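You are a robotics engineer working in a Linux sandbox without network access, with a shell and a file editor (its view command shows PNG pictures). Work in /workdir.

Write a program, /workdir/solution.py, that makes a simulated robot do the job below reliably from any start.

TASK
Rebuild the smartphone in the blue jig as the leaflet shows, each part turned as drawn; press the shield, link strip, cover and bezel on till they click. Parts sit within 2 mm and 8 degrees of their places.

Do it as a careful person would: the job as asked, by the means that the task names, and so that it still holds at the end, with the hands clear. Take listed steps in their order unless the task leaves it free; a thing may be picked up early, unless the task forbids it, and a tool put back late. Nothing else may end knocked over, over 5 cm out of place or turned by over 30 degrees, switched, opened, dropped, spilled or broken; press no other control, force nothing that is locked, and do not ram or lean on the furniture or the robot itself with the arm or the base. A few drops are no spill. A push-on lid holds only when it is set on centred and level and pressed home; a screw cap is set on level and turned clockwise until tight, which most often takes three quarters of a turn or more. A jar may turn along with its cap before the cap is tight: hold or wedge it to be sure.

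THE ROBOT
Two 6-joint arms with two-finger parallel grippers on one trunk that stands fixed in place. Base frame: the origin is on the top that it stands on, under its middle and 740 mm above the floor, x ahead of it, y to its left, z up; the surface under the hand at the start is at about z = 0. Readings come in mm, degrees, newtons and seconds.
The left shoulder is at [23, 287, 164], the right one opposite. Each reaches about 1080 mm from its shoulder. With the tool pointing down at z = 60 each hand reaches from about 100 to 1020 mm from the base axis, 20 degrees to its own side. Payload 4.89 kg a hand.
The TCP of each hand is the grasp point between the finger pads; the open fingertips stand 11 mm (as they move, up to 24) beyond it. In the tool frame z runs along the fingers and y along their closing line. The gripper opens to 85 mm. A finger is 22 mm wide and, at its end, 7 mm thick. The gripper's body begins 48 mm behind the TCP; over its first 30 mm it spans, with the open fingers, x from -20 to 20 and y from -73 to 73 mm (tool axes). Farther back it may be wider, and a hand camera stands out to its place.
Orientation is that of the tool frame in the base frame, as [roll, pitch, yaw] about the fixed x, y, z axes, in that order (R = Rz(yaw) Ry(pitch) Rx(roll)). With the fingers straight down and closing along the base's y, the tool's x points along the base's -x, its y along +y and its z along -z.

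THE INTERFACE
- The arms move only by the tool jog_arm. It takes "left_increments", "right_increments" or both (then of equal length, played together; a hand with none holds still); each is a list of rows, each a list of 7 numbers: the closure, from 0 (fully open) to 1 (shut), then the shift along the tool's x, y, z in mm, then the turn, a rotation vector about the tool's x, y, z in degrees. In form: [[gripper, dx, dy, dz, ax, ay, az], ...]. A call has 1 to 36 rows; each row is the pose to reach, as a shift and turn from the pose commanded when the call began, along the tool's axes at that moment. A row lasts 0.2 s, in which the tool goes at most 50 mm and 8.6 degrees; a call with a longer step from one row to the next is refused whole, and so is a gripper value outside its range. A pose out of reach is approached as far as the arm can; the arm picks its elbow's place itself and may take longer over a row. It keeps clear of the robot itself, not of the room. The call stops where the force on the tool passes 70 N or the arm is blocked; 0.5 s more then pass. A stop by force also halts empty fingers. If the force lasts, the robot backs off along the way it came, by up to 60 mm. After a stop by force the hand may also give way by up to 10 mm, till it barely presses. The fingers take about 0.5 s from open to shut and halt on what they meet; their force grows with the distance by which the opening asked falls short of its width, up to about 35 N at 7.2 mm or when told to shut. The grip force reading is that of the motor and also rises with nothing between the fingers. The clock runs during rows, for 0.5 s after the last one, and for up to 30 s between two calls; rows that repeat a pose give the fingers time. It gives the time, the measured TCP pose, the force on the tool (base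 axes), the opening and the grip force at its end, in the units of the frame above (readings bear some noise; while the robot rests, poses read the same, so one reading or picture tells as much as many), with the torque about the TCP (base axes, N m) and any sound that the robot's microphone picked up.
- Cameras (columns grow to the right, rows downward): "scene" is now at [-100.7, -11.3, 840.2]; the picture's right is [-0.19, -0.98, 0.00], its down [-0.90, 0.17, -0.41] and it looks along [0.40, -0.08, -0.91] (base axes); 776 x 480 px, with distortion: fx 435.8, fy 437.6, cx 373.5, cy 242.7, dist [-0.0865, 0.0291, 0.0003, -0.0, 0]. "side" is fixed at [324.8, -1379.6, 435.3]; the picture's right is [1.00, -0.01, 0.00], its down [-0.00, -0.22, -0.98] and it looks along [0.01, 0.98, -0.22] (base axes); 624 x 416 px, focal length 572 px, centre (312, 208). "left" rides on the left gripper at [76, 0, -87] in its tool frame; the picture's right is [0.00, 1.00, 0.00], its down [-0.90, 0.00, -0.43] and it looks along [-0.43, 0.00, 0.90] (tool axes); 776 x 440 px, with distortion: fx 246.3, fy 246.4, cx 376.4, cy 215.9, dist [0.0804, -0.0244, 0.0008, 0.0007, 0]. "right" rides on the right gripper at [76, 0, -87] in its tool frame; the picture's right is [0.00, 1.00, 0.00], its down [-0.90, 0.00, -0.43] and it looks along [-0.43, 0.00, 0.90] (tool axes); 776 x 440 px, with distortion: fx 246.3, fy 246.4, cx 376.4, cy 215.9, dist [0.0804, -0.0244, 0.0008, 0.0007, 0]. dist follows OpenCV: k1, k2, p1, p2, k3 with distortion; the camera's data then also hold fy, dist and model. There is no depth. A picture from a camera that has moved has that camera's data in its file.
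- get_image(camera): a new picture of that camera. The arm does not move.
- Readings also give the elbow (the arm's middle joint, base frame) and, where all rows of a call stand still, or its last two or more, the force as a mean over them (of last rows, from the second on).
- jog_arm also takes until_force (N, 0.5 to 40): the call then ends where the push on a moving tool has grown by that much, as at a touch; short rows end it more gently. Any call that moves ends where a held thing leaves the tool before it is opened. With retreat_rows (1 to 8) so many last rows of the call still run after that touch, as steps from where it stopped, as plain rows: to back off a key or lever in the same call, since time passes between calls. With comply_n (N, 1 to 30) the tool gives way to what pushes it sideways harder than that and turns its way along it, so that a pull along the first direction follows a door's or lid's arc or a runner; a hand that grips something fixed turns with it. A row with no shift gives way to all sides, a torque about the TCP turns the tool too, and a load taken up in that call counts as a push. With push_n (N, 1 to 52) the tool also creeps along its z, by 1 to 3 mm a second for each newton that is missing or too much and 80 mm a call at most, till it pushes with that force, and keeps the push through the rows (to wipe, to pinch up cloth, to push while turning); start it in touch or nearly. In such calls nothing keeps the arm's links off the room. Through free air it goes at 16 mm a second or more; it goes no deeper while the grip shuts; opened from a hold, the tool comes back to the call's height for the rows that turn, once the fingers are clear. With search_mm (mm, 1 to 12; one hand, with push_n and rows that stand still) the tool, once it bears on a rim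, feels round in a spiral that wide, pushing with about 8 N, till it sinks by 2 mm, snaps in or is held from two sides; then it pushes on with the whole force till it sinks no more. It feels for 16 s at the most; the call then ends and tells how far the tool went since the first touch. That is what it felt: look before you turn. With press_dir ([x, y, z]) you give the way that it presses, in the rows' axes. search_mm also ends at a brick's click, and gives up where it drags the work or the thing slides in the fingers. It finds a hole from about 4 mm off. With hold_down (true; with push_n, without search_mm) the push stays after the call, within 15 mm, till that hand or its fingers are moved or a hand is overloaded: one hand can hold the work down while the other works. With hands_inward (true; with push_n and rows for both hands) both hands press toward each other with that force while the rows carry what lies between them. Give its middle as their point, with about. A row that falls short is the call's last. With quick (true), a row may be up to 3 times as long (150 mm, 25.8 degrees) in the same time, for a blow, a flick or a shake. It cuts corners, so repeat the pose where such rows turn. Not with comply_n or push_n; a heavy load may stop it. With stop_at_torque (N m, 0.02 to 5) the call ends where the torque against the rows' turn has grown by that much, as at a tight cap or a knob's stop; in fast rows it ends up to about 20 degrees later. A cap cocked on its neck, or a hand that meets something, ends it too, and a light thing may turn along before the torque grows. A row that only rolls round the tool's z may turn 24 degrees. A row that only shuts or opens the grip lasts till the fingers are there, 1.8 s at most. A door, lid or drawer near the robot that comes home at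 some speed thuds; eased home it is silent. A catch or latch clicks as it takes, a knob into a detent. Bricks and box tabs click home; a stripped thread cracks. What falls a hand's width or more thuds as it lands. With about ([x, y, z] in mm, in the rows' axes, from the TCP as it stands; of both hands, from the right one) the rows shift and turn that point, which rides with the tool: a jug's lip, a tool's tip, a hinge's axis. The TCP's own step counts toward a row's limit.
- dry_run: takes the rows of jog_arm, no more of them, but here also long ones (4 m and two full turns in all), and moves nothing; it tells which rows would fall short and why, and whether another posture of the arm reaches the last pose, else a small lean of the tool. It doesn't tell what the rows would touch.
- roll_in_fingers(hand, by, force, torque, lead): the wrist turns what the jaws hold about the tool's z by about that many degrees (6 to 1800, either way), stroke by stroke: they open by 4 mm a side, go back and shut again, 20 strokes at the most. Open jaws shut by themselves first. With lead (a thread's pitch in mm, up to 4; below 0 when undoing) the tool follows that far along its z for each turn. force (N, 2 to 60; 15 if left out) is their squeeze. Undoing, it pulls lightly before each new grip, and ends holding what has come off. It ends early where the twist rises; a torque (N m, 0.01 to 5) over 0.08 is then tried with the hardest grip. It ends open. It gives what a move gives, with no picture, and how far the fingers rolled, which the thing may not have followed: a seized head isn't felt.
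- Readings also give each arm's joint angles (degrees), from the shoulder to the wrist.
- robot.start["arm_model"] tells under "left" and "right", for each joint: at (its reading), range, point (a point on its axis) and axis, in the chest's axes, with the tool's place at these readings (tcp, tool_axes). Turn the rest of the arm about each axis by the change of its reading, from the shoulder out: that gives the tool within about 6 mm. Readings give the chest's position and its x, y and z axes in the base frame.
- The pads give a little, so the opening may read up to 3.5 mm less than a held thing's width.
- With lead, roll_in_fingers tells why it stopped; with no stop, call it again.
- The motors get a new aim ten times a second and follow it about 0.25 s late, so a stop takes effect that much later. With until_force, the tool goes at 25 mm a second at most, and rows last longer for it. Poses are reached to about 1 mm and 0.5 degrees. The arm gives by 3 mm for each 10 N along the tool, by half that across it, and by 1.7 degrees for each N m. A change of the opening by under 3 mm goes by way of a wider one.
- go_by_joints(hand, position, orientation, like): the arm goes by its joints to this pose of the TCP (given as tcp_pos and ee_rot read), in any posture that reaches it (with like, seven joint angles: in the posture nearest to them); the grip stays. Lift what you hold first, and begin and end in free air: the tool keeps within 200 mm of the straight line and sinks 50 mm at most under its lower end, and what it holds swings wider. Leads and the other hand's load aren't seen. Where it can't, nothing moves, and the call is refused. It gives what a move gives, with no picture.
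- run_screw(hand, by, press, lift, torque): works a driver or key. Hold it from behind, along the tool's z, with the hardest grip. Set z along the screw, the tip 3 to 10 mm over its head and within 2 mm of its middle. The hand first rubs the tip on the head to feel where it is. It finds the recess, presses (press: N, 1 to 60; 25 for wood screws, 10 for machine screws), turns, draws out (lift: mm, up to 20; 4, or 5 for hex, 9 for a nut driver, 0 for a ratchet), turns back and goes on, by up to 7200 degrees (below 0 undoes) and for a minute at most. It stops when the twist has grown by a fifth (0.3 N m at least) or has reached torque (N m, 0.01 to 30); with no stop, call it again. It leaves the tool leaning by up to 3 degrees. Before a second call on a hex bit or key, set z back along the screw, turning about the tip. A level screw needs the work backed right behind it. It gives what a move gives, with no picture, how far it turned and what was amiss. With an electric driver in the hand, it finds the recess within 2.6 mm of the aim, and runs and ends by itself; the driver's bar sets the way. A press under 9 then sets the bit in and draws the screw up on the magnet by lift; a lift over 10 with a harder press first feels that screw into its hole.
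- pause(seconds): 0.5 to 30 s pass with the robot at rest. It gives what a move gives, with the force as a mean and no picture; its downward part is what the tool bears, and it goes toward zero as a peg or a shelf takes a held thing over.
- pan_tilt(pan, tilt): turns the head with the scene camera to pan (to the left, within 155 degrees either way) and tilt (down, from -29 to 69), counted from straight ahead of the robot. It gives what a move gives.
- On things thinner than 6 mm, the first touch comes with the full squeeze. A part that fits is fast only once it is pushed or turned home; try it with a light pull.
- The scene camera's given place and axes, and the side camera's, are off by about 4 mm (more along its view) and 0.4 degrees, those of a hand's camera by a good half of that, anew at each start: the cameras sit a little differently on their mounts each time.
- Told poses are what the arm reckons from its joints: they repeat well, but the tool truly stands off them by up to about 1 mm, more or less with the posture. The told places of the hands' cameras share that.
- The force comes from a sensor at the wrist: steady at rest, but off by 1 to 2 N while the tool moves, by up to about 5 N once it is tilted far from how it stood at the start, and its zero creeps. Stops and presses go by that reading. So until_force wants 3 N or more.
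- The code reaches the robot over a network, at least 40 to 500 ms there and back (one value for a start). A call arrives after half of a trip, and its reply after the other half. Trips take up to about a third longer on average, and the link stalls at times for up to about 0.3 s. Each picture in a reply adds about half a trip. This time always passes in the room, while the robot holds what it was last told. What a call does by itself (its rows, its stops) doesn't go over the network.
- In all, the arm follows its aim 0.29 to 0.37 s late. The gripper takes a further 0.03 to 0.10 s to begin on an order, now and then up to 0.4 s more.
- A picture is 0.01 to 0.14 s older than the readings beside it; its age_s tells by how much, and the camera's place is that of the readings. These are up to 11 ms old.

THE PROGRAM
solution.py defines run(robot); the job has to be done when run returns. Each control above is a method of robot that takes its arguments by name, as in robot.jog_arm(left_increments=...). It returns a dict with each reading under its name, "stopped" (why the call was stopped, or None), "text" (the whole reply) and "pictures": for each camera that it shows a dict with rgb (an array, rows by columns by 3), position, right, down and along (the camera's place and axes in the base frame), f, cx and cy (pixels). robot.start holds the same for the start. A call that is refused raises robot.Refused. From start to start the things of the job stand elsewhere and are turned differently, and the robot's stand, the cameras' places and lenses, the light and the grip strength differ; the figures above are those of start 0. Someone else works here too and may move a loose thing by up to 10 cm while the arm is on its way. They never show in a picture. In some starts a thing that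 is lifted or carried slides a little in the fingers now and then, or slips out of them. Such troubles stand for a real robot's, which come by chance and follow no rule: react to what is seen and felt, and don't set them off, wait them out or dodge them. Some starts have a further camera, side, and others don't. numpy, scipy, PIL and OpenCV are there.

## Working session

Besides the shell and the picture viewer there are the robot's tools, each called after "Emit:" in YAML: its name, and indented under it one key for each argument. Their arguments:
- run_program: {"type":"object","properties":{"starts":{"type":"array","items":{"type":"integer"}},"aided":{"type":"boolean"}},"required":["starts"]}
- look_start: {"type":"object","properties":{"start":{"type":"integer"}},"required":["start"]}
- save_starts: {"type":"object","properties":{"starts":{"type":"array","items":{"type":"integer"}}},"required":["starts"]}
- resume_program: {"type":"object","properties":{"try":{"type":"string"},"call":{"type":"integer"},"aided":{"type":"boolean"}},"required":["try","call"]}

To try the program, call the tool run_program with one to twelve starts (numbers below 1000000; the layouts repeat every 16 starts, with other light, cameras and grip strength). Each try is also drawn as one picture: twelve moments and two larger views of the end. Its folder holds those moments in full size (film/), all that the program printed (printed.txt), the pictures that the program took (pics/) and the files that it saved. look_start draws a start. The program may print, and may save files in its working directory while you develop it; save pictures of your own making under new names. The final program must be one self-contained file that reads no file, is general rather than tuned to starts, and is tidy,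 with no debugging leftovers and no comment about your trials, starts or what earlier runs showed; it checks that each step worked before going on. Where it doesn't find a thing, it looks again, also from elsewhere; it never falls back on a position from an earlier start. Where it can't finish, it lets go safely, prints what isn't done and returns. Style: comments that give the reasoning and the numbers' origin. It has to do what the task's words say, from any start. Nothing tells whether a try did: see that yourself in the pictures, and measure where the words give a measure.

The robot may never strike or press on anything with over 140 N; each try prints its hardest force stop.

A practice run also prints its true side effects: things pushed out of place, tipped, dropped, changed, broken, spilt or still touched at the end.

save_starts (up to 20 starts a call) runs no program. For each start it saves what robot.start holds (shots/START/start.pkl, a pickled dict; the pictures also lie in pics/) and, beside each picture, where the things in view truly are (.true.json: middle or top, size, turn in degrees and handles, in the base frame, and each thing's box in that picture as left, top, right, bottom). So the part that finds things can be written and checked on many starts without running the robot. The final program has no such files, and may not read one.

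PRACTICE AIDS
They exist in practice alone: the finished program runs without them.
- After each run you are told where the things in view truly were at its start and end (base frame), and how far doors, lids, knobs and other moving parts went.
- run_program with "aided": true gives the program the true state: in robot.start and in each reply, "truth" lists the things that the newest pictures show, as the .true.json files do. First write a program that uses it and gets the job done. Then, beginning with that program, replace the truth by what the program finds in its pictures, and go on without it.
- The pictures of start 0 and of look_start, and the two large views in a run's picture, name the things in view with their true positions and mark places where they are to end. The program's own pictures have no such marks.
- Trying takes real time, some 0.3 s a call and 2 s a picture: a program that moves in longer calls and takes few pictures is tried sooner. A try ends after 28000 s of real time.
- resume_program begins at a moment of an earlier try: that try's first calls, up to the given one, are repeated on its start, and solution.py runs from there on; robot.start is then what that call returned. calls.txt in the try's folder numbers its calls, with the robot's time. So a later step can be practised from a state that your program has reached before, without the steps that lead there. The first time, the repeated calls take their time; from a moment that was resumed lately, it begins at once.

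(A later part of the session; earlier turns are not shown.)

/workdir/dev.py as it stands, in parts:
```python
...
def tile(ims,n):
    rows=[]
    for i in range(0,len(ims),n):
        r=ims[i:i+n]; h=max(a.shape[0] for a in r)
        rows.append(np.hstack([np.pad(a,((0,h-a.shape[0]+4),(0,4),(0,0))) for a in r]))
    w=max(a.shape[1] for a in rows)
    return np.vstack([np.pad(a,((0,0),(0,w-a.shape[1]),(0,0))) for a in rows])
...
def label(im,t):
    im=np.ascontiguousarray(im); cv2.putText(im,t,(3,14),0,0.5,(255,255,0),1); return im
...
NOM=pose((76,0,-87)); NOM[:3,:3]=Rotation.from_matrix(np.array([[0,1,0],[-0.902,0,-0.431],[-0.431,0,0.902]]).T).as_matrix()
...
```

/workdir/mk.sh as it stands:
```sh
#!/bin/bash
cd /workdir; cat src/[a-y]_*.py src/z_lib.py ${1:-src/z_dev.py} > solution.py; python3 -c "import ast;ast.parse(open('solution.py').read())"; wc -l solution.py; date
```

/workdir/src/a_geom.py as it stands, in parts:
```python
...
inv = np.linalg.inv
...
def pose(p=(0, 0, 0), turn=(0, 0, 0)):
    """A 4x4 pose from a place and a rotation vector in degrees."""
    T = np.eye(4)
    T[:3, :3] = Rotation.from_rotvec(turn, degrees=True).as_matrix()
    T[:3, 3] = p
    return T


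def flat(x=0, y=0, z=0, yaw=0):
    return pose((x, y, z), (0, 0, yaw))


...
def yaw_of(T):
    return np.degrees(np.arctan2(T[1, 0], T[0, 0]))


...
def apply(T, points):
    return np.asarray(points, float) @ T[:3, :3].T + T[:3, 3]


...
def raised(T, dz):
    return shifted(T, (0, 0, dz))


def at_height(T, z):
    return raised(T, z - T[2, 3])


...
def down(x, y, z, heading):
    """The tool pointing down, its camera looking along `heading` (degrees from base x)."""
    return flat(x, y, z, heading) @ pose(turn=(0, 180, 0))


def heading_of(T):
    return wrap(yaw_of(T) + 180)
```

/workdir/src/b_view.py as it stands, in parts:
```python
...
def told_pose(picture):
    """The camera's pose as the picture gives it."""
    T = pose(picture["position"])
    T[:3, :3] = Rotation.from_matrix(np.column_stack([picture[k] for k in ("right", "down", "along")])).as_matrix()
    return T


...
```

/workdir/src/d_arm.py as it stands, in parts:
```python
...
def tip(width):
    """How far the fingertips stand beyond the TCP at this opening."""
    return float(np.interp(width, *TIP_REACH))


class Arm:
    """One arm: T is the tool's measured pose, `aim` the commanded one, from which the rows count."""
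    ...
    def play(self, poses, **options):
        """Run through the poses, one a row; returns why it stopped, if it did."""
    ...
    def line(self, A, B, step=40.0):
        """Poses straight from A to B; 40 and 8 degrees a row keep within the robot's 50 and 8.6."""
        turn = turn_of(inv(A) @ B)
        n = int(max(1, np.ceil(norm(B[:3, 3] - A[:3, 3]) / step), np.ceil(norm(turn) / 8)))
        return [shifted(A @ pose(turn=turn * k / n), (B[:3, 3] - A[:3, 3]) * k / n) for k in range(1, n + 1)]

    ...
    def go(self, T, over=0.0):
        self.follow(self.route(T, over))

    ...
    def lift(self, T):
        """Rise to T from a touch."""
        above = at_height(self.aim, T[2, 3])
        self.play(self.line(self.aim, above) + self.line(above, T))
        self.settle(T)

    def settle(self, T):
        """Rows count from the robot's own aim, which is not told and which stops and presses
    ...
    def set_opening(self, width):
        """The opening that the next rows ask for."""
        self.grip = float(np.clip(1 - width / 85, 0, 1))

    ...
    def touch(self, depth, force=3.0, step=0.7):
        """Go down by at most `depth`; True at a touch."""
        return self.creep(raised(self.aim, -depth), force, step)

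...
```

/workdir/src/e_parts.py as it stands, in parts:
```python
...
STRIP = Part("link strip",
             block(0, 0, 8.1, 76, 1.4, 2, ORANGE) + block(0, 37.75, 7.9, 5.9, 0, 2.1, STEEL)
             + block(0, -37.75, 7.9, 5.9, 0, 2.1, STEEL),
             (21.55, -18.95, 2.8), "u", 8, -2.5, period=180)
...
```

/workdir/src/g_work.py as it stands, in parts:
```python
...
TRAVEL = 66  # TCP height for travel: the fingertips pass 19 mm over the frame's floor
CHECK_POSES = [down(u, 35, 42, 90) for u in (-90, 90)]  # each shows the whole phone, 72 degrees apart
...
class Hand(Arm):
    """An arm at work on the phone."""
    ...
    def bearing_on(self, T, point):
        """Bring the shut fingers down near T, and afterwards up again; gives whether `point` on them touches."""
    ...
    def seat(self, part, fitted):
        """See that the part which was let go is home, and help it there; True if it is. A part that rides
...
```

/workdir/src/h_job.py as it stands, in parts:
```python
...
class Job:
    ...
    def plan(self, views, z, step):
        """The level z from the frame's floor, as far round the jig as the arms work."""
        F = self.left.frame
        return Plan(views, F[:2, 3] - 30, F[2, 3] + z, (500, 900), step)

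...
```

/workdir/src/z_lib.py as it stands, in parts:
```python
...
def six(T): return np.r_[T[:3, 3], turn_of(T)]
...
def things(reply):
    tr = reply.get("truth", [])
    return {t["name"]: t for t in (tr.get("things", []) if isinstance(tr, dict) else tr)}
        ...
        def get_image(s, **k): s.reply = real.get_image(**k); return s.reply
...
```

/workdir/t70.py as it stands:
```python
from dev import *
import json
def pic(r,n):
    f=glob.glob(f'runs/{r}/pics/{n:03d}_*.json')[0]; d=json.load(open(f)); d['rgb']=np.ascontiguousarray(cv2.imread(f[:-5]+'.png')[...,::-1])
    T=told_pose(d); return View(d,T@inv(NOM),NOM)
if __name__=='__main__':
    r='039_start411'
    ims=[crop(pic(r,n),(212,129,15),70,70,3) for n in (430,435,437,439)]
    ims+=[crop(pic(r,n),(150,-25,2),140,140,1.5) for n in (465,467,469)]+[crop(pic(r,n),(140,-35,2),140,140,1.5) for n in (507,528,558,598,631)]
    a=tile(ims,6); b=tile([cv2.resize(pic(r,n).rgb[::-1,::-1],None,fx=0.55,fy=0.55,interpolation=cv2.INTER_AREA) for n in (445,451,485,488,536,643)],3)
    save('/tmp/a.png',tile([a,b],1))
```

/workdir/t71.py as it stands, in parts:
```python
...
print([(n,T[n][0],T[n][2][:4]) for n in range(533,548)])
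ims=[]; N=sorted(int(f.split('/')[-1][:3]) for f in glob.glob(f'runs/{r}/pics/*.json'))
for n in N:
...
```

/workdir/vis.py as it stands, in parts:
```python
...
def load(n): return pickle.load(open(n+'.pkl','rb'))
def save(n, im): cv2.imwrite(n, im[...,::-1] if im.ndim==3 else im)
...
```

```bash
cd /workdir; export OMP_NUM_THREADS=1; cat > t78.py <<'P'
from t70 import *
import sys
def listing(r,F,upto=2000):
    out=[]
    for f in sorted(glob.glob(f'runs/{r}/pics/*.json'),key=lambda f:int(f.split('/')[-1].split('_')[0])):
        n,cam=f.split('/')[-1][:-5].split('_'); n=int(n)
        if cam not in('left','right') or n>upto: continue
        T=told_pose(json.load(open(f)))@inv(NOM); out.append((n,cam,apply(inv(F),T[:3,3]).round().astype(int).tolist(),round(heading_of(inv(F)@T))))
    return out
if __name__=='__main__':
    for r,F in (('042_start414',flat(277,-30,23,-90)),('042_start423',flat(327,-80,23,-90))):
        print(r); print(*[f"{n}{c[0]}{p}{h}".replace(' ','') for n,c,p,h in listing(r,F,620) if n>395])
P
python3 t78.py
```

```text
042_start414
397l[-50,-51,194]90 401l[-92,29,50]85 403l[-96,-33,43]80 407l[-97,-32,13]85 409l[4,24,34]90 417l[-91,34,41]90 419l[89,34,42]90 429l[62,-50,195]90 432l[131,59,63]82 434l[125,11,43]83 438l[125,10,12]82 440l[21,-20,34]90 448l[-91,34,42]90 450l[90,35,42]90 464l[-91,34,42]90 467l[89,34,42]90 481l[-90,34,42]90 483l[89,34,42]90 498l[-91,33,41]90 500l[89,35,42]90 515l[-91,34,42]90 517l[89,34,42]90 532l[-91,34,42]90 534l[89,35,42]90 545l[62,-51,195]90 552l[77,30,63]90 554l[-33,30,63]90 556l[22,30,63]90 562l[20,-61,29]90 573l[63,-51,194]90 580l[90,-34,63]90 582l[-19,-34,63]90 584l[36,-34,63]90 591l[46,-94,63]90 593l[-65,-94,62]90 595l[-10,-94,63]90 601l[-5,-137,1]52 603l[21,-48,35]90 612l[-91,34,42]90 614l[89,35,42]90
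042_start423
399l[-110,-100,14]115 401l[3,25,34]90 413l[-91,35,42]90 415l[89,35,42]90 424l[67,-50,194]90 427l[112,-11,63]118 430l[137,-55,43]118 434l[137,-55,13]117 436l[21,-19,34]90 444l[-91,35,41]90 446l[89,35,42]90 461l[-91,35,42]90 463l[89,35,42]90 478l[-91,36,41]90 480l[89,36,42]90 495l[-91,35,41]90 497l[89,35,42]90 511l[-91,35,42]90 514l[89,35,42]90 528l[-91,35,41]90 530l[89,35,42]90 542l[67,-50,194]90 549l[74,33,63]90 551l[-36,33,63]90 553l[18,33,63]90 559l[21,-61,29]90 563l[73,-156,55]14 570l[67,-51,195]90 577l[98,-115,64]90 579l[-12,-115,63]90 581l[43,-115,63]90 588l[103,-148,1]15 590l[21,11,35]90 597l[-91,35,42]90 599l[89,35,42]90 616l[-91,35,41]90 618l[89,35,42]90
```

```bash
cd /workdir; export OMP_NUM_THREADS=1; cat > t79.py <<'P'
from t78 import *
rows=[]
for r,F,ns in (('042_start414',flat(277,-30,23,-90),(448,450,464,467,481,483,532,534,556)),('042_start423',flat(327,-80,23,-90),(444,446,461,463,478,480,528,530,553))):
    rows.append(np.hstack([label(np.ascontiguousarray(gam(pic(r,n).plan(F@STRIP.seat@flat(z=2),30,104,0.2),0.8).astype(np.uint8)),str(n)) for n in ns]))
save('/tmp/a.png',tile(rows,1))
P
python3 t79.py; sed -n 440,468p runs/042_start414/calls.txt | tr '\n' ';'; echo;  sed -n 436,465p runs/042_start423/calls.txt | tr '\n' ';'
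```

```text
440 755.5 s jog_arm;441 758.1 s jog_arm;442 760.2 s jog_arm;443 761.5 s jog_arm;444 762.5 s go_by_joints;445 764.6 s jog_arm;446 766.7 s jog_arm;447 770.1 s jog_arm;448 773.4 s jog_arm;449 775.1 s jog_arm;450 776.1 s go_by_joints;451 778.6 s jog_arm;452 778.9 s get_image;453 782.1 s jog_arm;454 782.3 s get_image;455 785.7 s jog_arm;456 787.4 s jog_arm;457 790.3 s jog_arm;458 792.4 s jog_arm;459 793.6 s jog_arm;460 794.8 s go_by_joints;461 796.9 s jog_arm;462 798.9 s jog_arm;463 802.0 s jog_arm;464 805.3 s jog_arm;465 807.0 s jog_arm;466 808.1 s go_by_joints;467 810.8 s jog_arm;468 811.0 s get_image;
436 692.2 s jog_arm;437 692.3 s get_image;438 695.5 s jog_arm;439 697.0 s jog_arm;440 699.9 s jog_arm;441 701.8 s jog_arm;442 702.9 s jog_arm;443 703.9 s go_by_joints;444 705.8 s jog_arm;445 707.8 s jog_arm;446 710.8 s jog_arm;447 713.9 s jog_arm;448 715.4 s jog_arm;449 716.4 s go_by_joints;450 718.7 s jog_arm;451 718.8 s get_image;452 721.9 s jog_arm;453 722.0 s get_image;454 725.1 s jog_arm;455 726.7 s jog_arm;456 729.5 s jog_arm;457 731.4 s jog_arm;458 732.5 s jog_arm;459 733.5 s go_by_joints;460 735.4 s jog_arm;461 737.4 s jog_arm;462 740.4 s jog_arm;463 743.7 s jog_arm;464 745.2 s jog_arm;465 746.2 s go_by_joints;
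```

View /tmp/a.png

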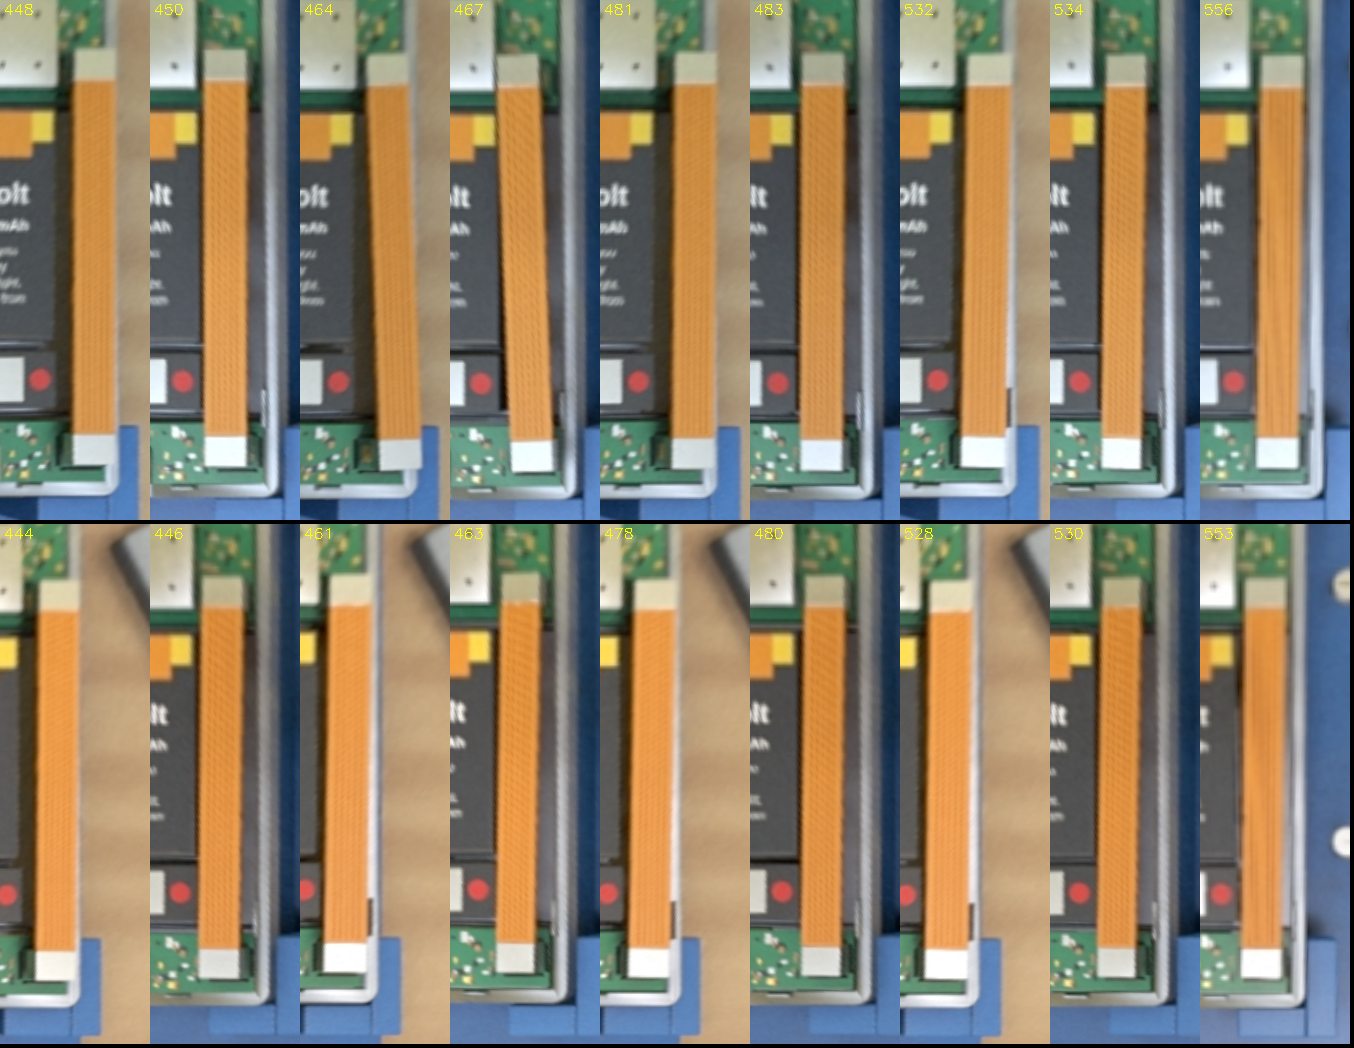

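```bash
cd /workdir; for r in runs/04[01]* runs/03[68]*; do echo "# $r"; awk '/===== link strip/{p=1} /===== back cover/{p=0} p' $r/log.txt | grep -E "HEARD|press|touch|NUDGED| lies" | sed -E 's/ +/ /g; s/\[ /[/g; s/ rise.*//' | cut -c1-90 | head -9; done 2>/dev/null | head -120
```

```text
# runs/040_start101
1223 lies [0.53 0.32 1.54 -0.03 -0. 0.13]
1228 HEARD snap 1231.2 [0.8 -1.4 2.3]
1231 touch True True
# runs/040_start411
913 lies [0.48 0.61 1.67 0.02 0. 1.29]
917 HEARD snap 919.5 [0.5 1.2 1. ]
920 touch True True
# runs/041_start101
1657 lies [0.16 0.02 1.5 0.04 0. 0.25]
1662 HEARD snap 1665.2 [0.3 -0.3 2. ]
1665 touch True True
# runs/041_start104
909 lies [-0.83 -0.03 0.18 0.06 0. -0.22]
916 touch True False
918 press 6 -1.6 False
920 press 9 -1.8 False
922 press 12 -2.1 False
934 NUDGED [0. -34.7 2. ] [0.97 -0.01 -0. ] True
942 lies [0.49 -0.12 -0.05 0.16 -0. -0.25]
950 touch True False
952 press 6 -1.4 False
# runs/036_start208
720 lies [0.36 0.59 0.94 1.36 0. -0.1 ]
727 touch 0.9 []
729 press 6 0.4 []
731 press 9 -0.1 []
733 press 12 -0.2 []
# runs/036_start212
799 lies [0.1 0.02 1.34 0.14 0. -0.35]
806 HEARD heard: snap 805.9 [0. -0.9 0.2]
806 touch 0.2 ['snap']
# runs/036_start213
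782 lies [-0.3 -0.5 1.31 0.1 0. 0.58]
789 HEARD heard: snap 789.4 [0. 0.2 1.1]
789 touch 0.1 ['snap']
# runs/036_start214
776 lies [0.02 0.11 1.44 0. 0. -0.29]
784 touch 0.3 []
786 HEARD heard: snap 785.5 [-0.6 1.5 7.2]
786 press 6 -0.5 ['snap']
# runs/036_start215
784 lies [0.08 0.02 0.8 1.68 0. -0.68]
791 HEARD heard: snap 790.7 [-0.1 -0.1 0.7]
791 touch 0.9 ['snap']
# runs/036_start216
771 lies [0.56 0.78 1.01 -0.04 0. -0.07]
778 touch 0.9 []
780 press 6 0.5 []
782 press 9 0.1 []
784 press 12 0.0 []
796 NUDGED [0. -34.7 2. ] [-0.52 -0.75 -0. ] from [22.49 -52.43 5.58] to [21.73 -53.59 4.8
804 lies [0.07 2. 1.36 -0.17 0. -0.18]
816 NUDGED [0. -34.7 2. ] [0.04 -1.88 -0. ] from [21.56 -51.34 5.58] to [21.77 -53.89 5.58
823 lies [0.31 0. 1.04 0.8 0. 0.07]
# runs/036_start217
798 lies [0.63 -0.09 1.18 0.57 0. -0.12]
806 HEARD heard: snap 806.1 [-0.1 -0.5 1.4]
806 touch 0.1 ['snap']
# runs/036_start221
898 lies [0.01 -0.13 1.11 0.26 0. -0.75]
906 touch 1.0 []
908 press 6 0.0 []
910 HEARD heard: snap 910.0 [2. 1.2 8.6]
910 press 9 -0.2 ['snap']
911 HEARD heard: pop 911.4 [0.6 0.1 -0.3]
# runs/038_start101
1646 lies [0.3 0.17 1.75 0.01 0. 0.01]
1650 HEARD snap 1652.8 [0.8 -0.7 1.6]
1653 touch True True
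# runs/038_start104
1474 lies [0.23 0.34 1.1 0.06 0. -2.14]
1480 touch True False
1480 HEARD snap 1482.1 [-0.5 1.4 5.8]
1482 press 6 0.0 True
1482 HEARD pop 1483.2 [-0.2 0.7 -1. ]
1494 NUDGED [0. 34.7 2. ] [-1.53 -0.36 -0. ] True
1501 lies [0.18 -0. 1.41 0.15 0. 0.68]
1508 touch True False
1508 HEARD snap 1510.1 [-0.5 1.5 5.7]
```

```bash
cd /workdir; cat > /tmp/res.py <<'P'


def run(robot):
    a = Arm(robot, "left"); a.set_opening(0)
    def say(k): print(k, a.T[:3, 3].round(2), a.force, a.reply["stopped"], re.findall(r"^heard:.*", a.reply["text"], re.M))
    say("start"); top = raised(a.T, 14); a.settle(a.T)
    for seq in ((6,), (6, 9), (6, 9, 12)):
        a.touch(8); say("touch")
        for f in seq:
            a.play([a.aim] * 6, push_n=f); say(f)
        a.lift(top); say("lift")
        a.play([raised(top, -14)] * 3)
P
grep -c . /tmp/res.py; grep -h HEARD runs/0[34]*/log.txt | sed -E 's/^[0-9]+ +HEARD +//; s/ [0-9.]+ \[.*//; s/[0-9.]+/N/g' | sort | uniq -c | sort -rn | head -20
```

```text
10
     70 heard: snap
     23 snap
      2 pop
      2 heard: pop
```

```bash
cd /workdir; for r in runs/036_start221 runs/038_start104 runs/036_start208 runs/036_start216; do echo "# $r"; awk '/===== link strip/{p=1} /===== back cover/{p=0} p' $r/log.txt | grep -E "HEARD|press|touch|NUDGED| lies|TROUBLE" | sed -E 's/ +/ /g; s/\[ /[/g; s/ rise \[[^]]*\]//' | cut -c1-130 | head -40; done 2>/dev/null; echo; for r in runs/03[0-6]*; do awk '/===== link strip/{p=1} /===== back cover/{p=0} p' $r/log.txt | grep -E "HEARD|press|touch|NUDGED" | awk -v r=$r 'BEGIN{printf "%s:", r} {printf " %s", ($2=="HEARD"? $3$4 : $2 ($2=="press"?$3:""))} END{print ""}' | cut -c1-150; done
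```

```text
# runs/036_start221
898 lies [0.01 -0.13 1.11 0.26 0. -0.75] ([305.0, -101.0, 28.0], -91.0, 'tilt', 0)
906 touch 1.0 []
908 press 6 0.0 []
910 HEARD heard: snap 910.0 [2. 1.2 8.6]
910 press 9 -0.2 ['snap']
911 HEARD heard: pop 911.4 [0.6 0.1 -0.3]
# runs/038_start104
1421 TROUBLE it is not in the fingers
1474 lies [0.23 0.34 1.1 0.06 0. -2.14] ([258.0, -52.0, 28.0], -92.0, 'tilt', 0)
1480 touch True False
1480 HEARD snap 1482.1 [-0.5 1.4 5.8]
1482 press 6 0.0 True
1482 HEARD pop 1483.2 [-0.2 0.7 -1. ]
1494 NUDGED [0. 34.7 2. ] [-1.53 -0.36 -0. ] True
1501 lies [0.18 -0. 1.41 0.15 0. 0.68] ([258.0, -52.0, 28.0], -89.0, 'tilt', 0)
1508 touch True False
1508 HEARD snap 1510.1 [-0.5 1.5 5.7]
1510 press 6 -0.4 True
# runs/036_start208
720 lies [0.36 0.59 0.94 1.36 0. -0.1 ] ([311.0, -101.0, 28.0], -89.0, 'tilt', 0)
727 touch 0.9 []
729 press 6 0.4 []
731 press 9 -0.1 []
733 press 12 -0.2 []
# runs/036_start216
771 lies [0.56 0.78 1.01 -0.04 0. -0.07] ([262.0, -52.0, 28.0], -90.0, 'tilt', 0)
778 touch 0.9 []
780 press 6 0.5 []
782 press 9 0.1 []
784 press 12 0.0 []
796 NUDGED [0. -34.7 2. ] [-0.52 -0.75 -0. ] from [22.49 -52.43 5.58] to [21.73 -53.59 4.89] [1.3 2.3 4.8]
804 lies [0.07 2. 1.36 -0.17 0. -0.18] ([261.0, -52.0, 28.0], -90.0, 'tilt', 0)
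816 NUDGED [0. -34.7 2. ] [0.04 -1.88 -0. ] from [21.56 -51.34 5.58] to [21.77 -53.89 5.58] [2.4 2.1 4.2]
823 lies [0.31 0. 1.04 0.8 0. 0.07] ([258.0, -52.0, 28.0], -89.0, 'tilt', 0)
831 HEARD heard: snap 830.6 [0.6 0.2 -0.2]
831 touch 0.1 ['snap']

runs/030_start200: heard:snap touch
runs/030_start201: heard:snap touch
runs/030_start202: heard:snap touch
runs/030_start203: heard:snap touch
runs/030_start204: heard:snap touch
runs/030_start205:
runs/030_start206: heard:snap touch
runs/030_start207: touch heard:snap press6 heard:pop
runs/030_start208:
runs/030_start209: heard:snap touch
runs/030_start210: heard:snap touch
runs/030_start211: heard:snap touch
runs/032_start208:
runs/032_start212:
runs/032_start213:
runs/032_start214:
runs/032_start215:
runs/032_start216:
runs/032_start217:
runs/032_start221:
runs/033_start200:
runs/034_start200:
runs/035_start200:
runs/036_start208: touch press6 press9 press12
runs/036_start212: heard:snap touch
runs/036_start213: heard:snap touch
runs/036_start214: touch heard:snap press6
runs/036_start215: heard:snap touch
runs/036_start216: touch press6 press9 press12 NUDGED NUDGED heard:snap touch
runs/036_start217: heard:snap touch
runs/036_start221: touch press6 heard:snap press9 heard:pop
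```

```bash
cd /workdir; cat > /tmp/res.py <<'P'


def run(robot):
    a = Hand(robot, "left"); a.settle(a.T)
    F = a.T @ inv(CHECK_POSES[1]); a.frame = F = flat(*F[:3, 3], yaw_of(F)); print(six(F))
    def say(k): print("  ", k, apply(inv(F) @ a.T, (0, 0, tip(0))).round(2), a.force, re.findall(r"^heard:.*", a.reply["text"], re.M), a.clicked)
    def press(u, v, seq, z=5.2):
        print("press", u, v)
        with a.bearing_on(F @ down(u, v, z + 1 + tip(0), 90), (0, 0, tip(0))) as t:
            say("touch")
            for f in seq:
                a.play([a.aim] * 6, push_n=f); say(f)
        say("lift")
    press(23.3, -19, (6,))
    press(23.3, 18, (6,))
    press(23.3, -56, (6,))
    press(23.3, -19, (6, 12))
    press(23.3, -19, ())
    print({k: (t["centre"], t["yaw"], t["tilt"], t["foot_top_z"]) for k, t in things(robot.get_image(camera="left")).items()})
P
./mk.sh /tmp/res.py
```

```text
1742 solution.py
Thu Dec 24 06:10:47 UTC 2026
```

Emit:
resume_program:
  try: "042_start414"
  call: 454
  aided: true

```text
start 414: the program ran to its end; ended at 841 s after 32 calls; force stops 0; side effects: none; picture: runs/043_start414/film.png
truly, at the start (base frame, mm): large camera middle [384.0, 166.0, 16.0], turned -91.0 degrees; small camera middle [309.0, 173.0, 16.0], turned -96.0 degrees; selfie camera middle [313.0, 117.0, 15.0], turned -91.0 degrees; flash module middle [307.0, 61.0, 15.0], turned -100.0 degrees; earpiece middle [373.0, 54.0, 15.0], turned -95.0 degrees; vibration motor middle [305.0, -208.0, 15.0], turned -99.0 degrees; loudspeaker middle [214.0, -269.0, 15.0], turned -95.0 degrees; flat battery middle [375.0, -196.0, 15.0], turned -94.0 degrees; charging board middle [183.0, -198.0, 15.0], turned -97.0 degrees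; logic board middle [379.0, 110.0, 15.0], turned -92.0 degrees; sim tray middle [199.0, 119.0, 14.0], turned -96.0 degrees; steel shield middle [246.0, 67.0, 14.0], turned -96.0 degrees; link strip middle [287.0, -156.0, 14.0], turned -98.0 degrees; back cover middle [327.0, -284.0, 15.0], turned -98.0 degrees; camera bezel middle [227.0, 182.0, 15.0], turned -96.0 degrees; yellow phone middle [459.0, 345.0, 31.0], turned -90.0 degrees
truly, at the end (base frame, mm): large camera middle [333.0, -10.0, 26.0], turned -90.0 degrees; small camera middle [317.0, -10.0, 26.0], turned -90.0 degrees; selfie camera middle [334.0, -26.0, 25.0], turned -90.0 degrees; flash module middle [322.0, -25.0, 25.0], turned -90.0 degrees; earpiece middle [335.0, -44.0, 25.0], turned -90.0 degrees; vibration motor middle [235.0, -8.0, 25.0], turned -92.0 degrees; loudspeaker middle [235.0, -31.0, 25.0], turned -90.0 degrees; headphone socket middle [221.0, -8.0, 25.0], turned -89.0 degrees; flat battery middle [266.0, -24.0, 25.0], turned -90.0 degrees; charging board middle [221.0, -36.0, 25.0], turned -90.0 degrees; logic board middle [309.0, -39.0, 25.0], turned -90.0 degrees; sim tray middle [199.0, 119.0, 14.0], turned -96.0 degrees; steel shield middle [302.0, -34.0, 27.0], turned -90.0 degrees; link strip middle [259.0, -51.0, 27.0], turned -90.0 degrees; back cover middle [327.0, -284.0, 15.0], turned -98.0 degrees; camera bezel middle [227.0, 182.0, 15.0], turned -96.0 degrees
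[276.84 -29.48  23.64   0.     0.   -89.8 ]
press 23.3 -19
   touch [ 23.56 -18.96   4.56] [-0.1 -0.5  1.9] [] False
   6 [ 23.66 -18.82   4.16] [-0.8  0.2  6. ] ['heard: snap'] True
   lift [ 23.46 -18.66  21.16] [-0.3 -0.4 -0.1] [] False
press 23.3 18
   touch [23.89 18.04  4.86] [-0.1 -0.6  1.3] ['heard: snap'] True
   6 [23.63 18.24  4.56] [-1.1 -1.5  5.2] [] True
   lift [22.99 17.94 21.06] [-0.3 -0.5  0.1] [] False
press 23.3 -56
   touch [ 23.43 -56.06   4.46] [ 0.1 -0.6  1.6] ['heard: snap'] True
   6 [ 23.53 -55.92   4.26] [-0.8  0.1  5.6] [] True
   lift [ 23.63 -56.06  21.26] [-0.3 -0.2 -0.1] [] False
press 23.3 -19
   touch [ 23.46 -18.96   4.66] [ 0.  -0.6  1.9] [] False
   6 [ 23.56 -18.82   4.26] [-0.9  0.3  6.2] ['heard: snap'] True
   12 [ 23.86 -18.62   3.96] [-2.1  1.4 11.5] [] True
   lift [ 23.06 -18.56  21.16] [-0.2 -0.4  0. ] [] False
press 23.3 -19
   touch [ 24.16 -19.17   4.46] [ 0.2 -0.6  1.6] ['heard: snap'] True
   lift [ 23.46 -19.06  20.86] [-0.3 -0.4  0.1] [] True
{'large camera': ([333.0, -10.0, 26.0], -90.0, 0, [23.0, 29.0]), 'small camera': ([317.0, -10.0, 26.0], -90.0, 0, [23.0, 29.0]), 'selfie camera': ([334.0, -26.0, 25.0], -90.0, 0, [23.0, 27.0]), 'flash module': ([322.0, -25.0, 25.0], -90.0, 0, [23.0, 27.0]), 'earpiece': ([335.0, -44.0, 25.0], -90.0, 0, [23.0, 27.0]), 'vibration motor': ([235.0, -8.0, 25.0], -92.0, 0, [23.0, 27.0]), 'loudspeaker': ([235.0, -31.0, 25.0], -90.0, 0, [23.0, 28.0]), 'headphone socket': ([221.0, -8.0, 25.0], -89.0, 0, [23.0, 28.0]), 'flat battery': ([266.0, -24.0, 25.0], -90.0, 0, [23.0, 27.0]), 'charging board': ([221.0, -36.0, 25.0], -90.0, 0, [23.0, 27.0]), 'logic board': ([309.0, -39.0, 25.0], -90.0, 0, [23.0, 27.0]), 'sim tray': ([199.0, 119.0, 14.0], -96.0, 0, [12.0, 16.0]), 'steel shield': ([302.0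, -34.0, 27.0], -90.0, 0, [26.0, 28.0]), 'link strip': ([259.0, -51.0, 27.0], -90.0, 0, [26.0, 28.0]), 'back cover': ([327.0, -284.0, 15.0], -98.0, 0, [13.0, 17.0]), 'camera bezel': ([227.0, 182.0, 15.0], -96.0, 0, [13.0, 17.0])}
```

```bash
cd /workdir; cat > /tmp/res.py <<'P'


def run(robot):
    a = Hand(robot, "left"); a.settle(a.T)
    F = a.T @ inv(CHECK_POSES[1]); a.frame = F = flat(*F[:3, 3], yaw_of(F))
    def say(k): print(" |", k, apply(inv(F) @ a.T, (0, 0, tip(0))).round(1), a.force[2], *re.findall(r"^heard:(.*)", a.reply["text"], re.M), end="")
    T = F @ down(23.3, -19, 6.2 + tip(0), 90); above = raised(T, 15); a.set_opening(0); a.go(above, TRAVEL)
    def press(how, f):
        print("\n", how, f, end="")
        a.play(a.line(above, raised(T, 8)) + [raised(T, 3.5)] * 3); a.touch(8); say("touch")
        if how == "until": a.touch(4, f - 2, 0.3)
        else: a.play([a.aim] * 6, push_n=f)
        say("press")
        if how in ("slow", "until"): a.play(a.line(a.aim, raised(a.aim, 5), 0.25)); say("ease")
        if how == "mid": a.play(a.line(a.aim, raised(a.aim, 5), 0.7)); say("ease")
        if how == "fade":
            for g in (3, 1): a.play([a.aim] * 6, push_n=g); say("fade")
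        up = at_height(a.aim, above[2, 3]); a.play(a.line(a.aim, up) + a.line(up, above)); say("up"); a.settle(above); print(" ->", a.clicked, end="")
    for how, f in (("fast", 6), ("slow", 6), ("slow", 9), ("slow", 12), ("fast", 6), ("mid", 6), ("mid", 9), ("fast", 6), ("fade", 6), ("fade", 12), ("until", 6), ("until", 12), ("slow", 6)):
        press(how, f)
P
./mk.sh /tmp/res.py
```

```text
1743 solution.py
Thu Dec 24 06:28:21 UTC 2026
```

Emit:
resume_program:
  try: "042_start414"
  call: 454

```text
start 414: the program ran to its end; ended at 950 s after 79 calls; force stops 0; side effects: none; picture: runs/044_start414/film.png
truly, at the start (base frame, mm): large camera middle [384.0, 166.0, 16.0], turned -91.0 degrees; small camera middle [309.0, 173.0, 16.0], turned -96.0 degrees; selfie camera middle [313.0, 117.0, 15.0], turned -91.0 degrees; flash module middle [307.0, 61.0, 15.0], turned -100.0 degrees; earpiece middle [373.0, 54.0, 15.0], turned -95.0 degrees; vibration motor middle [305.0, -208.0, 15.0], turned -99.0 degrees; loudspeaker middle [214.0, -269.0, 15.0], turned -95.0 degrees; flat battery middle [375.0, -196.0, 15.0], turned -94.0 degrees; charging board middle [183.0, -198.0, 15.0], turned -97.0 degrees; logic board middle [379.0, 110.0, 15.0], turned -92.0 degrees; sim tray middle [199.0, 119.0, 14.0], turned -96.0 degrees; steel shield middle [246.0, 67.0, 14.0], turned -96.0 degrees; link strip middle [287.0, -156.0, 14.0], turned -98.0 degrees; back cover middle [327.0, -284.0, 15.0], turned -98.0 degrees; camera bezel middle [227.0, 182.0, 15.0], turned -96.0 degrees; yellow phone middle [459.0, 345.0, 31.0], turned -90.0 degrees
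truly, at the end (base frame, mm): large camera middle [333.0, -11.0, 26.0], turned -90.0 degrees; small camera middle [317.0, -11.0, 26.0], turned -90.0 degrees; selfie camera middle [334.0, -26.0, 25.0], turned -90.0 degrees; flash module middle [322.0, -26.0, 25.0], turned -90.0 degrees; earpiece middle [335.0, -45.0, 25.0], turned -90.0 degrees; vibration motor middle [235.0, -9.0, 25.0], turned -92.0 degrees; loudspeaker middle [235.0, -31.0, 25.0], turned -90.0 degrees; headphone socket middle [221.0, -9.0, 25.0], turned -89.0 degrees; flat battery middle [266.0, -25.0, 25.0], turned -90.0 degrees; charging board middle [221.0, -36.0, 25.0], turned -90.0 degrees; logic board middle [309.0, -40.0, 25.0], turned -90.0 degrees; sim tray middle [199.0, 119.0, 14.0], turned -96.0 degrees; steel shield middle [302.0, -35.0, 27.0], turned -90.0 degrees; link strip middle [259.0, -52.0, 27.0], turned -90.0 degrees; back cover middle [327.0, -284.0, 15.0], turned -98.0 degrees; camera bezel middle [227.0, 182.0, 15.0], turned -96.0 degrees

 fast 6 | touch [ 23.5 -19.2   4.7] 3.4 | press [ 23.6 -19.1   4.4] 6.0  snap | up [ 23.4 -19.4  18.8] 0.1  pop -> False
 slow 6 | touch [ 23.2 -19.8   5. ] 2.4 | press [ 23.3 -19.6   4.6] 6.6  snap | ease [ 23.8 -19.2   7.1] 0.2  pop | up [ 23.8 -18.1  18.9] -0.2 -> False
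 slow 9 | touch [ 23.7 -19.3   4.8] 1.8 | press [ 23.9 -19.    4.3] 8.7  snap | ease [ 23.8 -18.7   6. ] 0.1  pop | up [ 22.6 -19.   17.1] -0.1 -> False
 slow 12 | touch [ 23.6 -19.2   5. ] 2.0 | press [ 23.8 -19.2   4.3] 11.6  snap | ease [ 23.4 -19.2   4.8] 0.7  pop | up [ 23.5 -19.   16.7] -0.2 -> False
 fast 6 | touch [ 23.8 -19.2   4.7] 1.2  snap | press [ 23.8 -19.2   4.5] 5.9 | up [ 22.4 -18.9  18.3] 0.1 -> True
 mid 6 | touch [ 23.  -19.4   4.8] 1.5 | press [ 23.  -19.4   4.6] 5.6 | ease [ 23.  -19.5   7.2] 0.3 | up [ 24.3 -18.7  18.9] -0.3 -> True
 mid 9 | touch [ 22.9 -19.1   4.8] 1.3 | press [ 22.9 -19.1   4.5] 8.6 | ease [ 22.9 -19.2   5.7] 0.4 | up [ 23.9 -19.2  17.1] 0.2 -> True
 fast 6 | touch [ 23.2 -19.3   4.6] 1.4 | press [ 23.2 -19.3   4.4] 5.8 | up [ 23.1 -18.6  19. ] 0.1 -> True
 fade 6 | touch [ 22.9 -19.1   4.7] 1.5 | press [ 22.9 -19.1   4.5] 5.9 | fade [ 22.9 -19.1   4.6] 3.5 | fade [ 22.9 -19.1   4.7] 1.2 | up [ 23.9 -19.4  22. ] -0.1 -> True
 fade 12 | touch [ 22.9 -19.5   4.7] 1.3 | press [ 22.9 -19.4   4.3] 11.3 | fade [ 22.9 -19.5   4.6] 3.5 | fade [ 22.9 -19.5   4.7] 1.0 | up [ 23.3 -18.2  21.3] 0.0 -> True
 until 6 | touch [ 22.9 -19.2   4.7] 1.2 | press [ 22.9 -19.2   4.7] 1.6 | ease [ 23.1 -19.1   9.6] 0.1 | up [ 24.  -19.2  21.3] 0.0 -> True
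 until 12 | touch [ 23.7 -19.3   4.7] 1.4 | press [ 23.7 -19.3   4.6] 2.3 | ease [ 23.7 -19.3   9.8] 0.1 | up [ 22.6 -19.4  21. ] 0.1 -> True
 slow 6 | touch [ 23.5 -19.4   4.8] 1.1 | press [ 23.5 -19.4   4.6] 5.1 | ease [ 23.5 -19.4   7.7] 0.1 | up [ 22.8 -18.4  18.8] 0.0 -> True
```

```bash
cd /workdir; cat > /tmp/res.py <<'P'


def run(robot):
    a = Hand(robot, "left"); a.settle(a.T)
    F = a.T @ inv(CHECK_POSES[1]); a.frame = F = flat(*F[:3, 3], yaw_of(F))
    def say(k): print(" |", k, round(apply(inv(F) @ a.T, (0, 0, tip(0)))[2], 1), a.force[2], *re.findall(r"^heard:(.*)", a.reply["text"], re.M), end="")
    a.set_opening(0); a.go(F @ down(23.3, -19, 21 + tip(0), 90), TRAVEL)
    def press(v, forces, stop=True):
        T = F @ down(23.3, v, 6.2 + tip(0), 90); above = raised(T, 12)
        print("\n", v, end="")
        a.play(a.line(a.aim, raised(T, 6)) + [raised(T, 2)] * 3)
        for f in forces:
            a.play([a.aim] * 8, push_n=f); say(f)
            if stop and a.clicked: break
        up = at_height(a.aim, above[2, 3]); a.play(a.line(a.aim, up) + a.line(up, above)); say("up"); a.settle(above); print(" ->", a.clicked, end="")
    for k in range(4):
        press(-19, (1, 2, 3, 4, 5, 6, 7))
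        if a.clicked: press(20, (6, 12), False)
        if a.clicked: press(-58, (6, 12), False)
        if a.clicked: break
P
./mk.sh /tmp/res.py
```

```text
1743 solution.py
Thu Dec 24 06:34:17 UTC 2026
```

Emit:
resume_program:
  try: "042_start414"
  call: 454

```text
start 414: the program ran to its end; ended at 838 s after 28 calls; force stops 0; side effects: none; picture: runs/045_start414/film.png
truly, at the start (base frame, mm): large camera middle [384.0, 166.0, 16.0], turned -91.0 degrees; small camera middle [309.0, 173.0, 16.0], turned -96.0 degrees; selfie camera middle [313.0, 117.0, 15.0], turned -91.0 degrees; flash module middle [307.0, 61.0, 15.0], turned -100.0 degrees; earpiece middle [373.0, 54.0, 15.0], turned -95.0 degrees; vibration motor middle [305.0, -208.0, 15.0], turned -99.0 degrees; loudspeaker middle [214.0, -269.0, 15.0], turned -95.0 degrees; flat battery middle [375.0, -196.0, 15.0], turned -94.0 degrees; charging board middle [183.0, -198.0, 15.0], turned -97.0 degrees; logic board middle [379.0, 110.0, 15.0], turned -92.0 degrees; sim tray middle [199.0, 119.0, 14.0], turned -96.0 degrees; steel shield middle [246.0, 67.0, 14.0], turned -96.0 degrees; link strip middle [287.0, -156.0, 14.0], turned -98.0 degrees; back cover middle [327.0, -284.0, 15.0], turned -98.0 degrees; camera bezel middle [227.0, 182.0, 15.0], turned -96.0 degrees; yellow phone middle [459.0, 345.0, 31.0], turned -90.0 degrees
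truly, at the end (base frame, mm): large camera middle [332.0, -10.0, 26.0], turned -90.0 degrees; small camera middle [316.0, -10.0, 26.0], turned -90.0 degrees; selfie camera middle [334.0, -26.0, 25.0], turned -90.0 degrees; flash module middle [322.0, -25.0, 25.0], turned -90.0 degrees; earpiece middle [334.0, -44.0, 25.0], turned -90.0 degrees; vibration motor middle [234.0, -8.0, 25.0], turned -92.0 degrees; loudspeaker middle [235.0, -31.0, 25.0], turned -90.0 degrees; headphone socket middle [221.0, -8.0, 25.0], turned -89.0 degrees; flat battery middle [265.0, -24.0, 25.0], turned -90.0 degrees; charging board middle [220.0, -36.0, 25.0], turned -90.0 degrees; logic board middle [309.0, -39.0, 25.0], turned -90.0 degrees; sim tray middle [199.0, 119.0, 14.0], turned -96.0 degrees; steel shield middle [302.0, -34.0, 27.0], turned -90.0 degrees; link strip middle [258.0, -51.0, 27.0], turned -91.0 degrees; back cover middle [327.0, -284.0, 15.0], turned -98.0 degrees; camera bezel middle [227.0, 182.0, 15.0], turned -96.0 degrees

 -19 | 1 8.1 0.8 | 2 5.0 1.5 | 3 4.6 3.1  snap | up 14.2 0.2  pop -> False
 -19 | 1 8.2 1.1 | 2 6.0 0.7 | 3 4.8 1.9 | 4 4.4 6.1  snap | up 12.8 0.2  pop -> False
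 -19 | 1 7.2 0.8 | 2 5.4 0.7 | 3 4.7 3.3  snap | up 14.4 0.0  pop -> False
 -19 | 1 8.1 1.1 | 2 6.5 0.6 | 3 4.6 4.0 | 4 4.4 6.1  snap | up 13.0 -0.3  pop -> False
```

```bash
cd /workdir; cat > /tmp/res0.py <<'P'


def run(robot):
    a = Hand(robot, "left"); a.settle(a.T)
    F = a.T @ inv(CHECK_POSES[1]); a.frame = F = flat(*F[:3, 3], yaw_of(F))
    def say(k): print(" |", k, apply(inv(F) @ a.T, (0, 0, tip(0))).round(1), a.force[2], *re.findall(r"^heard:(.*)", a.reply["text"], re.M), end="")
    a.set_opening(0); a.go(F @ down(23.3, -19, 21 + tip(0), 90), TRAVEL)
    def press(until, forces, u=23.3, v=-19):
        T = F @ down(u, v, 6.2 + tip(0), 90); above = raised(T, 12)
        print("\n", until, end="")
        a.play(a.line(a.aim, raised(T, 8)) + [raised(T, 3.5)] * 3)
        a.touch(9, until); say("touch")
        for f in forces:
            a.play([a.aim] * 6, push_n=f); say(f)
        up = at_height(a.aim, above[2, 3]); a.play(a.line(a.aim, up) + a.line(up, above)); say("up"); a.settle(above); print(" ->", a.clicked, end="")
    for args in SEQ:
        press(*args)
        if a.clicked: break
P
(cat /tmp/res0.py; echo 'SEQ = [(4, ()), (5, ()), (6, ()), (7, ()), (3, ()), (3, (), 21.5), (3, (12,)), (3, ()), (3, ())]') > /tmp/res.py; ./mk.sh /tmp/res.py
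```

```text
1742 solution.py
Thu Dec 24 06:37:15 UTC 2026
```

Emit:
resume_program:
  try: "042_start414"
  call: 454

```text
start 414: the program ran to its end; ended at 822 s after 22 calls; force stops 0; side effects: none; picture: runs/046_start414/film.png
truly, at the start (base frame, mm): large camera middle [384.0, 166.0, 16.0], turned -91.0 degrees; small camera middle [309.0, 173.0, 16.0], turned -96.0 degrees; selfie camera middle [313.0, 117.0, 15.0], turned -91.0 degrees; flash module middle [307.0, 61.0, 15.0], turned -100.0 degrees; earpiece middle [373.0, 54.0, 15.0], turned -95.0 degrees; vibration motor middle [305.0, -208.0, 15.0], turned -99.0 degrees; loudspeaker middle [214.0, -269.0, 15.0], turned -95.0 degrees; flat battery middle [375.0, -196.0, 15.0], turned -94.0 degrees; charging board middle [183.0, -198.0, 15.0], turned -97.0 degrees; logic board middle [379.0, 110.0, 15.0], turned -92.0 degrees; sim tray middle [199.0, 119.0, 14.0], turned -96.0 degrees; steel shield middle [246.0, 67.0, 14.0], turned -96.0 degrees; link strip middle [287.0, -156.0, 14.0], turned -98.0 degrees; back cover middle [327.0, -284.0, 15.0], turned -98.0 degrees; camera bezel middle [227.0, 182.0, 15.0], turned -96.0 degrees; yellow phone middle [459.0, 345.0, 31.0], turned -90.0 degrees
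truly, at the end (base frame, mm): large camera middle [332.0, -10.0, 26.0], turned -90.0 degrees; small camera middle [316.0, -10.0, 26.0], turned -90.0 degrees; selfie camera middle [334.0, -25.0, 25.0], turned -90.0 degrees; flash module middle [322.0, -25.0, 25.0], turned -90.0 degrees; earpiece middle [334.0, -44.0, 25.0], turned -90.0 degrees; vibration motor middle [234.0, -8.0, 25.0], turned -92.0 degrees; loudspeaker middle [234.0, -31.0, 25.0], turned -90.0 degrees; headphone socket middle [221.0, -8.0, 25.0], turned -89.0 degrees; flat battery middle [265.0, -24.0, 25.0], turned -90.0 degrees; charging board middle [220.0, -36.0, 25.0], turned -90.0 degrees; logic board middle [309.0, -39.0, 25.0], turned -90.0 degrees; sim tray middle [199.0, 119.0, 14.0], turned -96.0 degrees; steel shield middle [302.0, -34.0, 27.0], turned -90.0 degrees; link strip middle [258.0, -51.0, 27.0], turned -91.0 degrees; back cover middle [327.0, -284.0, 15.0], turned -98.0 degrees; camera bezel middle [227.0, 182.0, 15.0], turned -96.0 degrees

 4 | touch [ 23.4 -19.2   4.8] 2.1 | up [ 23.4 -19.4  18. ] -0.2 -> False
 5 | touch [ 23.7 -19.    4.8] 2.1  snap | up [ 23.5 -19.1  17.9] 0.0  pop -> False
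 6 | touch [ 23.6 -19.2   4.7] 2.0  snap | up [ 23.5 -19.4  18.4] 0.0  pop -> False
 7 | touch [ 23.6 -19.5   4.5] 2.0  snap | up [ 23.5 -18.6  18.1] 0.1  pop -> False
 3 | touch [ 23.4 -19.    4.9] 1.8  snap | up [ 23.2 -19.2  17.8] 0.2 -> True
```

```bash
cd /workdir; cat > /tmp/res0.py <<'P'


def run(robot):
    a = Hand(robot, "left"); a.settle(a.T)
    F = a.T @ inv(CHECK_POSES[1]); a.frame = F = flat(*F[:3, 3], yaw_of(F))
    def say(k): print(" |", k, apply(inv(F) @ a.T, (0, 0, tip(0))).round(1), a.force, *re.findall(r"^heard:(.*)", a.reply["text"], re.M), end="")
    a.set_opening(0); a.go(F @ down(23.3, -19, 21 + tip(0), 90), TRAVEL)
    def press(lean, forces, **k):
        T = F @ down(23.3, -19, 6.2, 90) @ pose(turn=(0, lean, 0)) @ pose((0, 0, -tip(0))); above = raised(T, 12)
        print("\n", lean, k, end="")
        a.play(a.line(a.aim, raised(T, 8)) + [raised(T, 3.5)] * 3)
        a.touch(9); say("touch")
        for f in forces:
            if not a.clicked: a.play([a.aim] * 6, push_n=f, **k); say(f)
        up = at_height(a.aim, above[2, 3]); a.play(a.line(a.aim, up) + a.line(up, above)); say("up"); a.settle(above); print(" ->", a.clicked, end="")
    for lean, forces, k in SEQ:
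        press(lean, forces, **k)
        if a.clicked: break
P
(cat /tmp/res0.py; echo 'SEQ = [(2.5, (), {}), (-1.5, (), {}), (4, (), {}), (0, (6,), dict(comply_n=1)), (0, (6,), dict(comply_n=1))] + [(l, (6,), {}) for l in (2.5, -1.5, 4, 0, 2.5, -1.5, 4, 0)]') > /tmp/res.py; ./mk.sh /tmp/res.py
```

```text
1742 solution.py
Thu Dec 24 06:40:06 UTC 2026
```

Emit:
resume_program:
  try: "042_start414"
  call: 454

```text
start 414: the program ran to its end; ended at 814 s after 18 calls; force stops 0; side effects: none; picture: runs/047_start414/film.png
truly, at the start (base frame, mm): large camera middle [384.0, 166.0, 16.0], turned -91.0 degrees; small camera middle [309.0, 173.0, 16.0], turned -96.0 degrees; selfie camera middle [313.0, 117.0, 15.0], turned -91.0 degrees; flash module middle [307.0, 61.0, 15.0], turned -100.0 degrees; earpiece middle [373.0, 54.0, 15.0], turned -95.0 degrees; vibration motor middle [305.0, -208.0, 15.0], turned -99.0 degrees; loudspeaker middle [214.0, -269.0, 15.0], turned -95.0 degrees; flat battery middle [375.0, -196.0, 15.0], turned -94.0 degrees; charging board middle [183.0, -198.0, 15.0], turned -97.0 degrees; logic board middle [379.0, 110.0, 15.0], turned -92.0 degrees; sim tray middle [199.0, 119.0, 14.0], turned -96.0 degrees; steel shield middle [246.0, 67.0, 14.0], turned -96.0 degrees; link strip middle [287.0, -156.0, 14.0], turned -98.0 degrees; back cover middle [327.0, -284.0, 15.0], turned -98.0 degrees; camera bezel middle [227.0, 182.0, 15.0], turned -96.0 degrees; yellow phone middle [459.0, 345.0, 31.0], turned -90.0 degrees
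truly, at the end (base frame, mm): large camera middle [332.0, -10.0, 26.0], turned -90.0 degrees; small camera middle [316.0, -10.0, 26.0], turned -90.0 degrees; selfie camera middle [334.0, -25.0, 25.0], turned -90.0 degrees; flash module middle [321.0, -25.0, 25.0], turned -90.0 degrees; earpiece middle [334.0, -44.0, 25.0], turned -90.0 degrees; vibration motor middle [234.0, -8.0, 25.0], turned -92.0 degrees; loudspeaker middle [234.0, -30.0, 25.0], turned -90.0 degrees; headphone socket middle [221.0, -8.0, 25.0], turned -89.0 degrees; flat battery middle [265.0, -24.0, 25.0], turned -90.0 degrees; charging board middle [220.0, -36.0, 25.0], turned -90.0 degrees; logic board middle [308.0, -39.0, 25.0], turned -90.0 degrees; sim tray middle [199.0, 119.0, 14.0], turned -96.0 degrees; steel shield middle [301.0, -34.0, 27.0], turned -90.0 degrees; link strip middle [258.0, -51.0, 27.0], turned -91.0 degrees; back cover middle [327.0, -284.0, 15.0], turned -98.0 degrees; camera bezel middle [227.0, 182.0, 15.0], turned -96.0 degrees

 2.5 {} | touch [ 23.2 -19.1   5.7] [-0.5 -0.3  1.6] | up [ 23.1 -19.5  17.7] [-0.4 -0.4 -0.3] -> False
 -1.5 {} | touch [ 23.1 -18.8   5.1] [ 0.1 -0.8  1.8] | up [ 23.4 -18.9  18.1] [-0.4 -0.8  0. ] -> False
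 4 {} | touch [ 23.7 -19.1   5.6] [-0.3 -0.1  1.7] | up [ 23.3 -19.   17.9] [-0.3 -0.2  0.1] -> False
 0 {'comply_n': 1} | touch [ 23.2 -19.    4.8] [ 0.1 -0.6  1.4]  snap | up [ 23.  -19.1  17.7] [-0.1 -0.2  0. ] -> True
```

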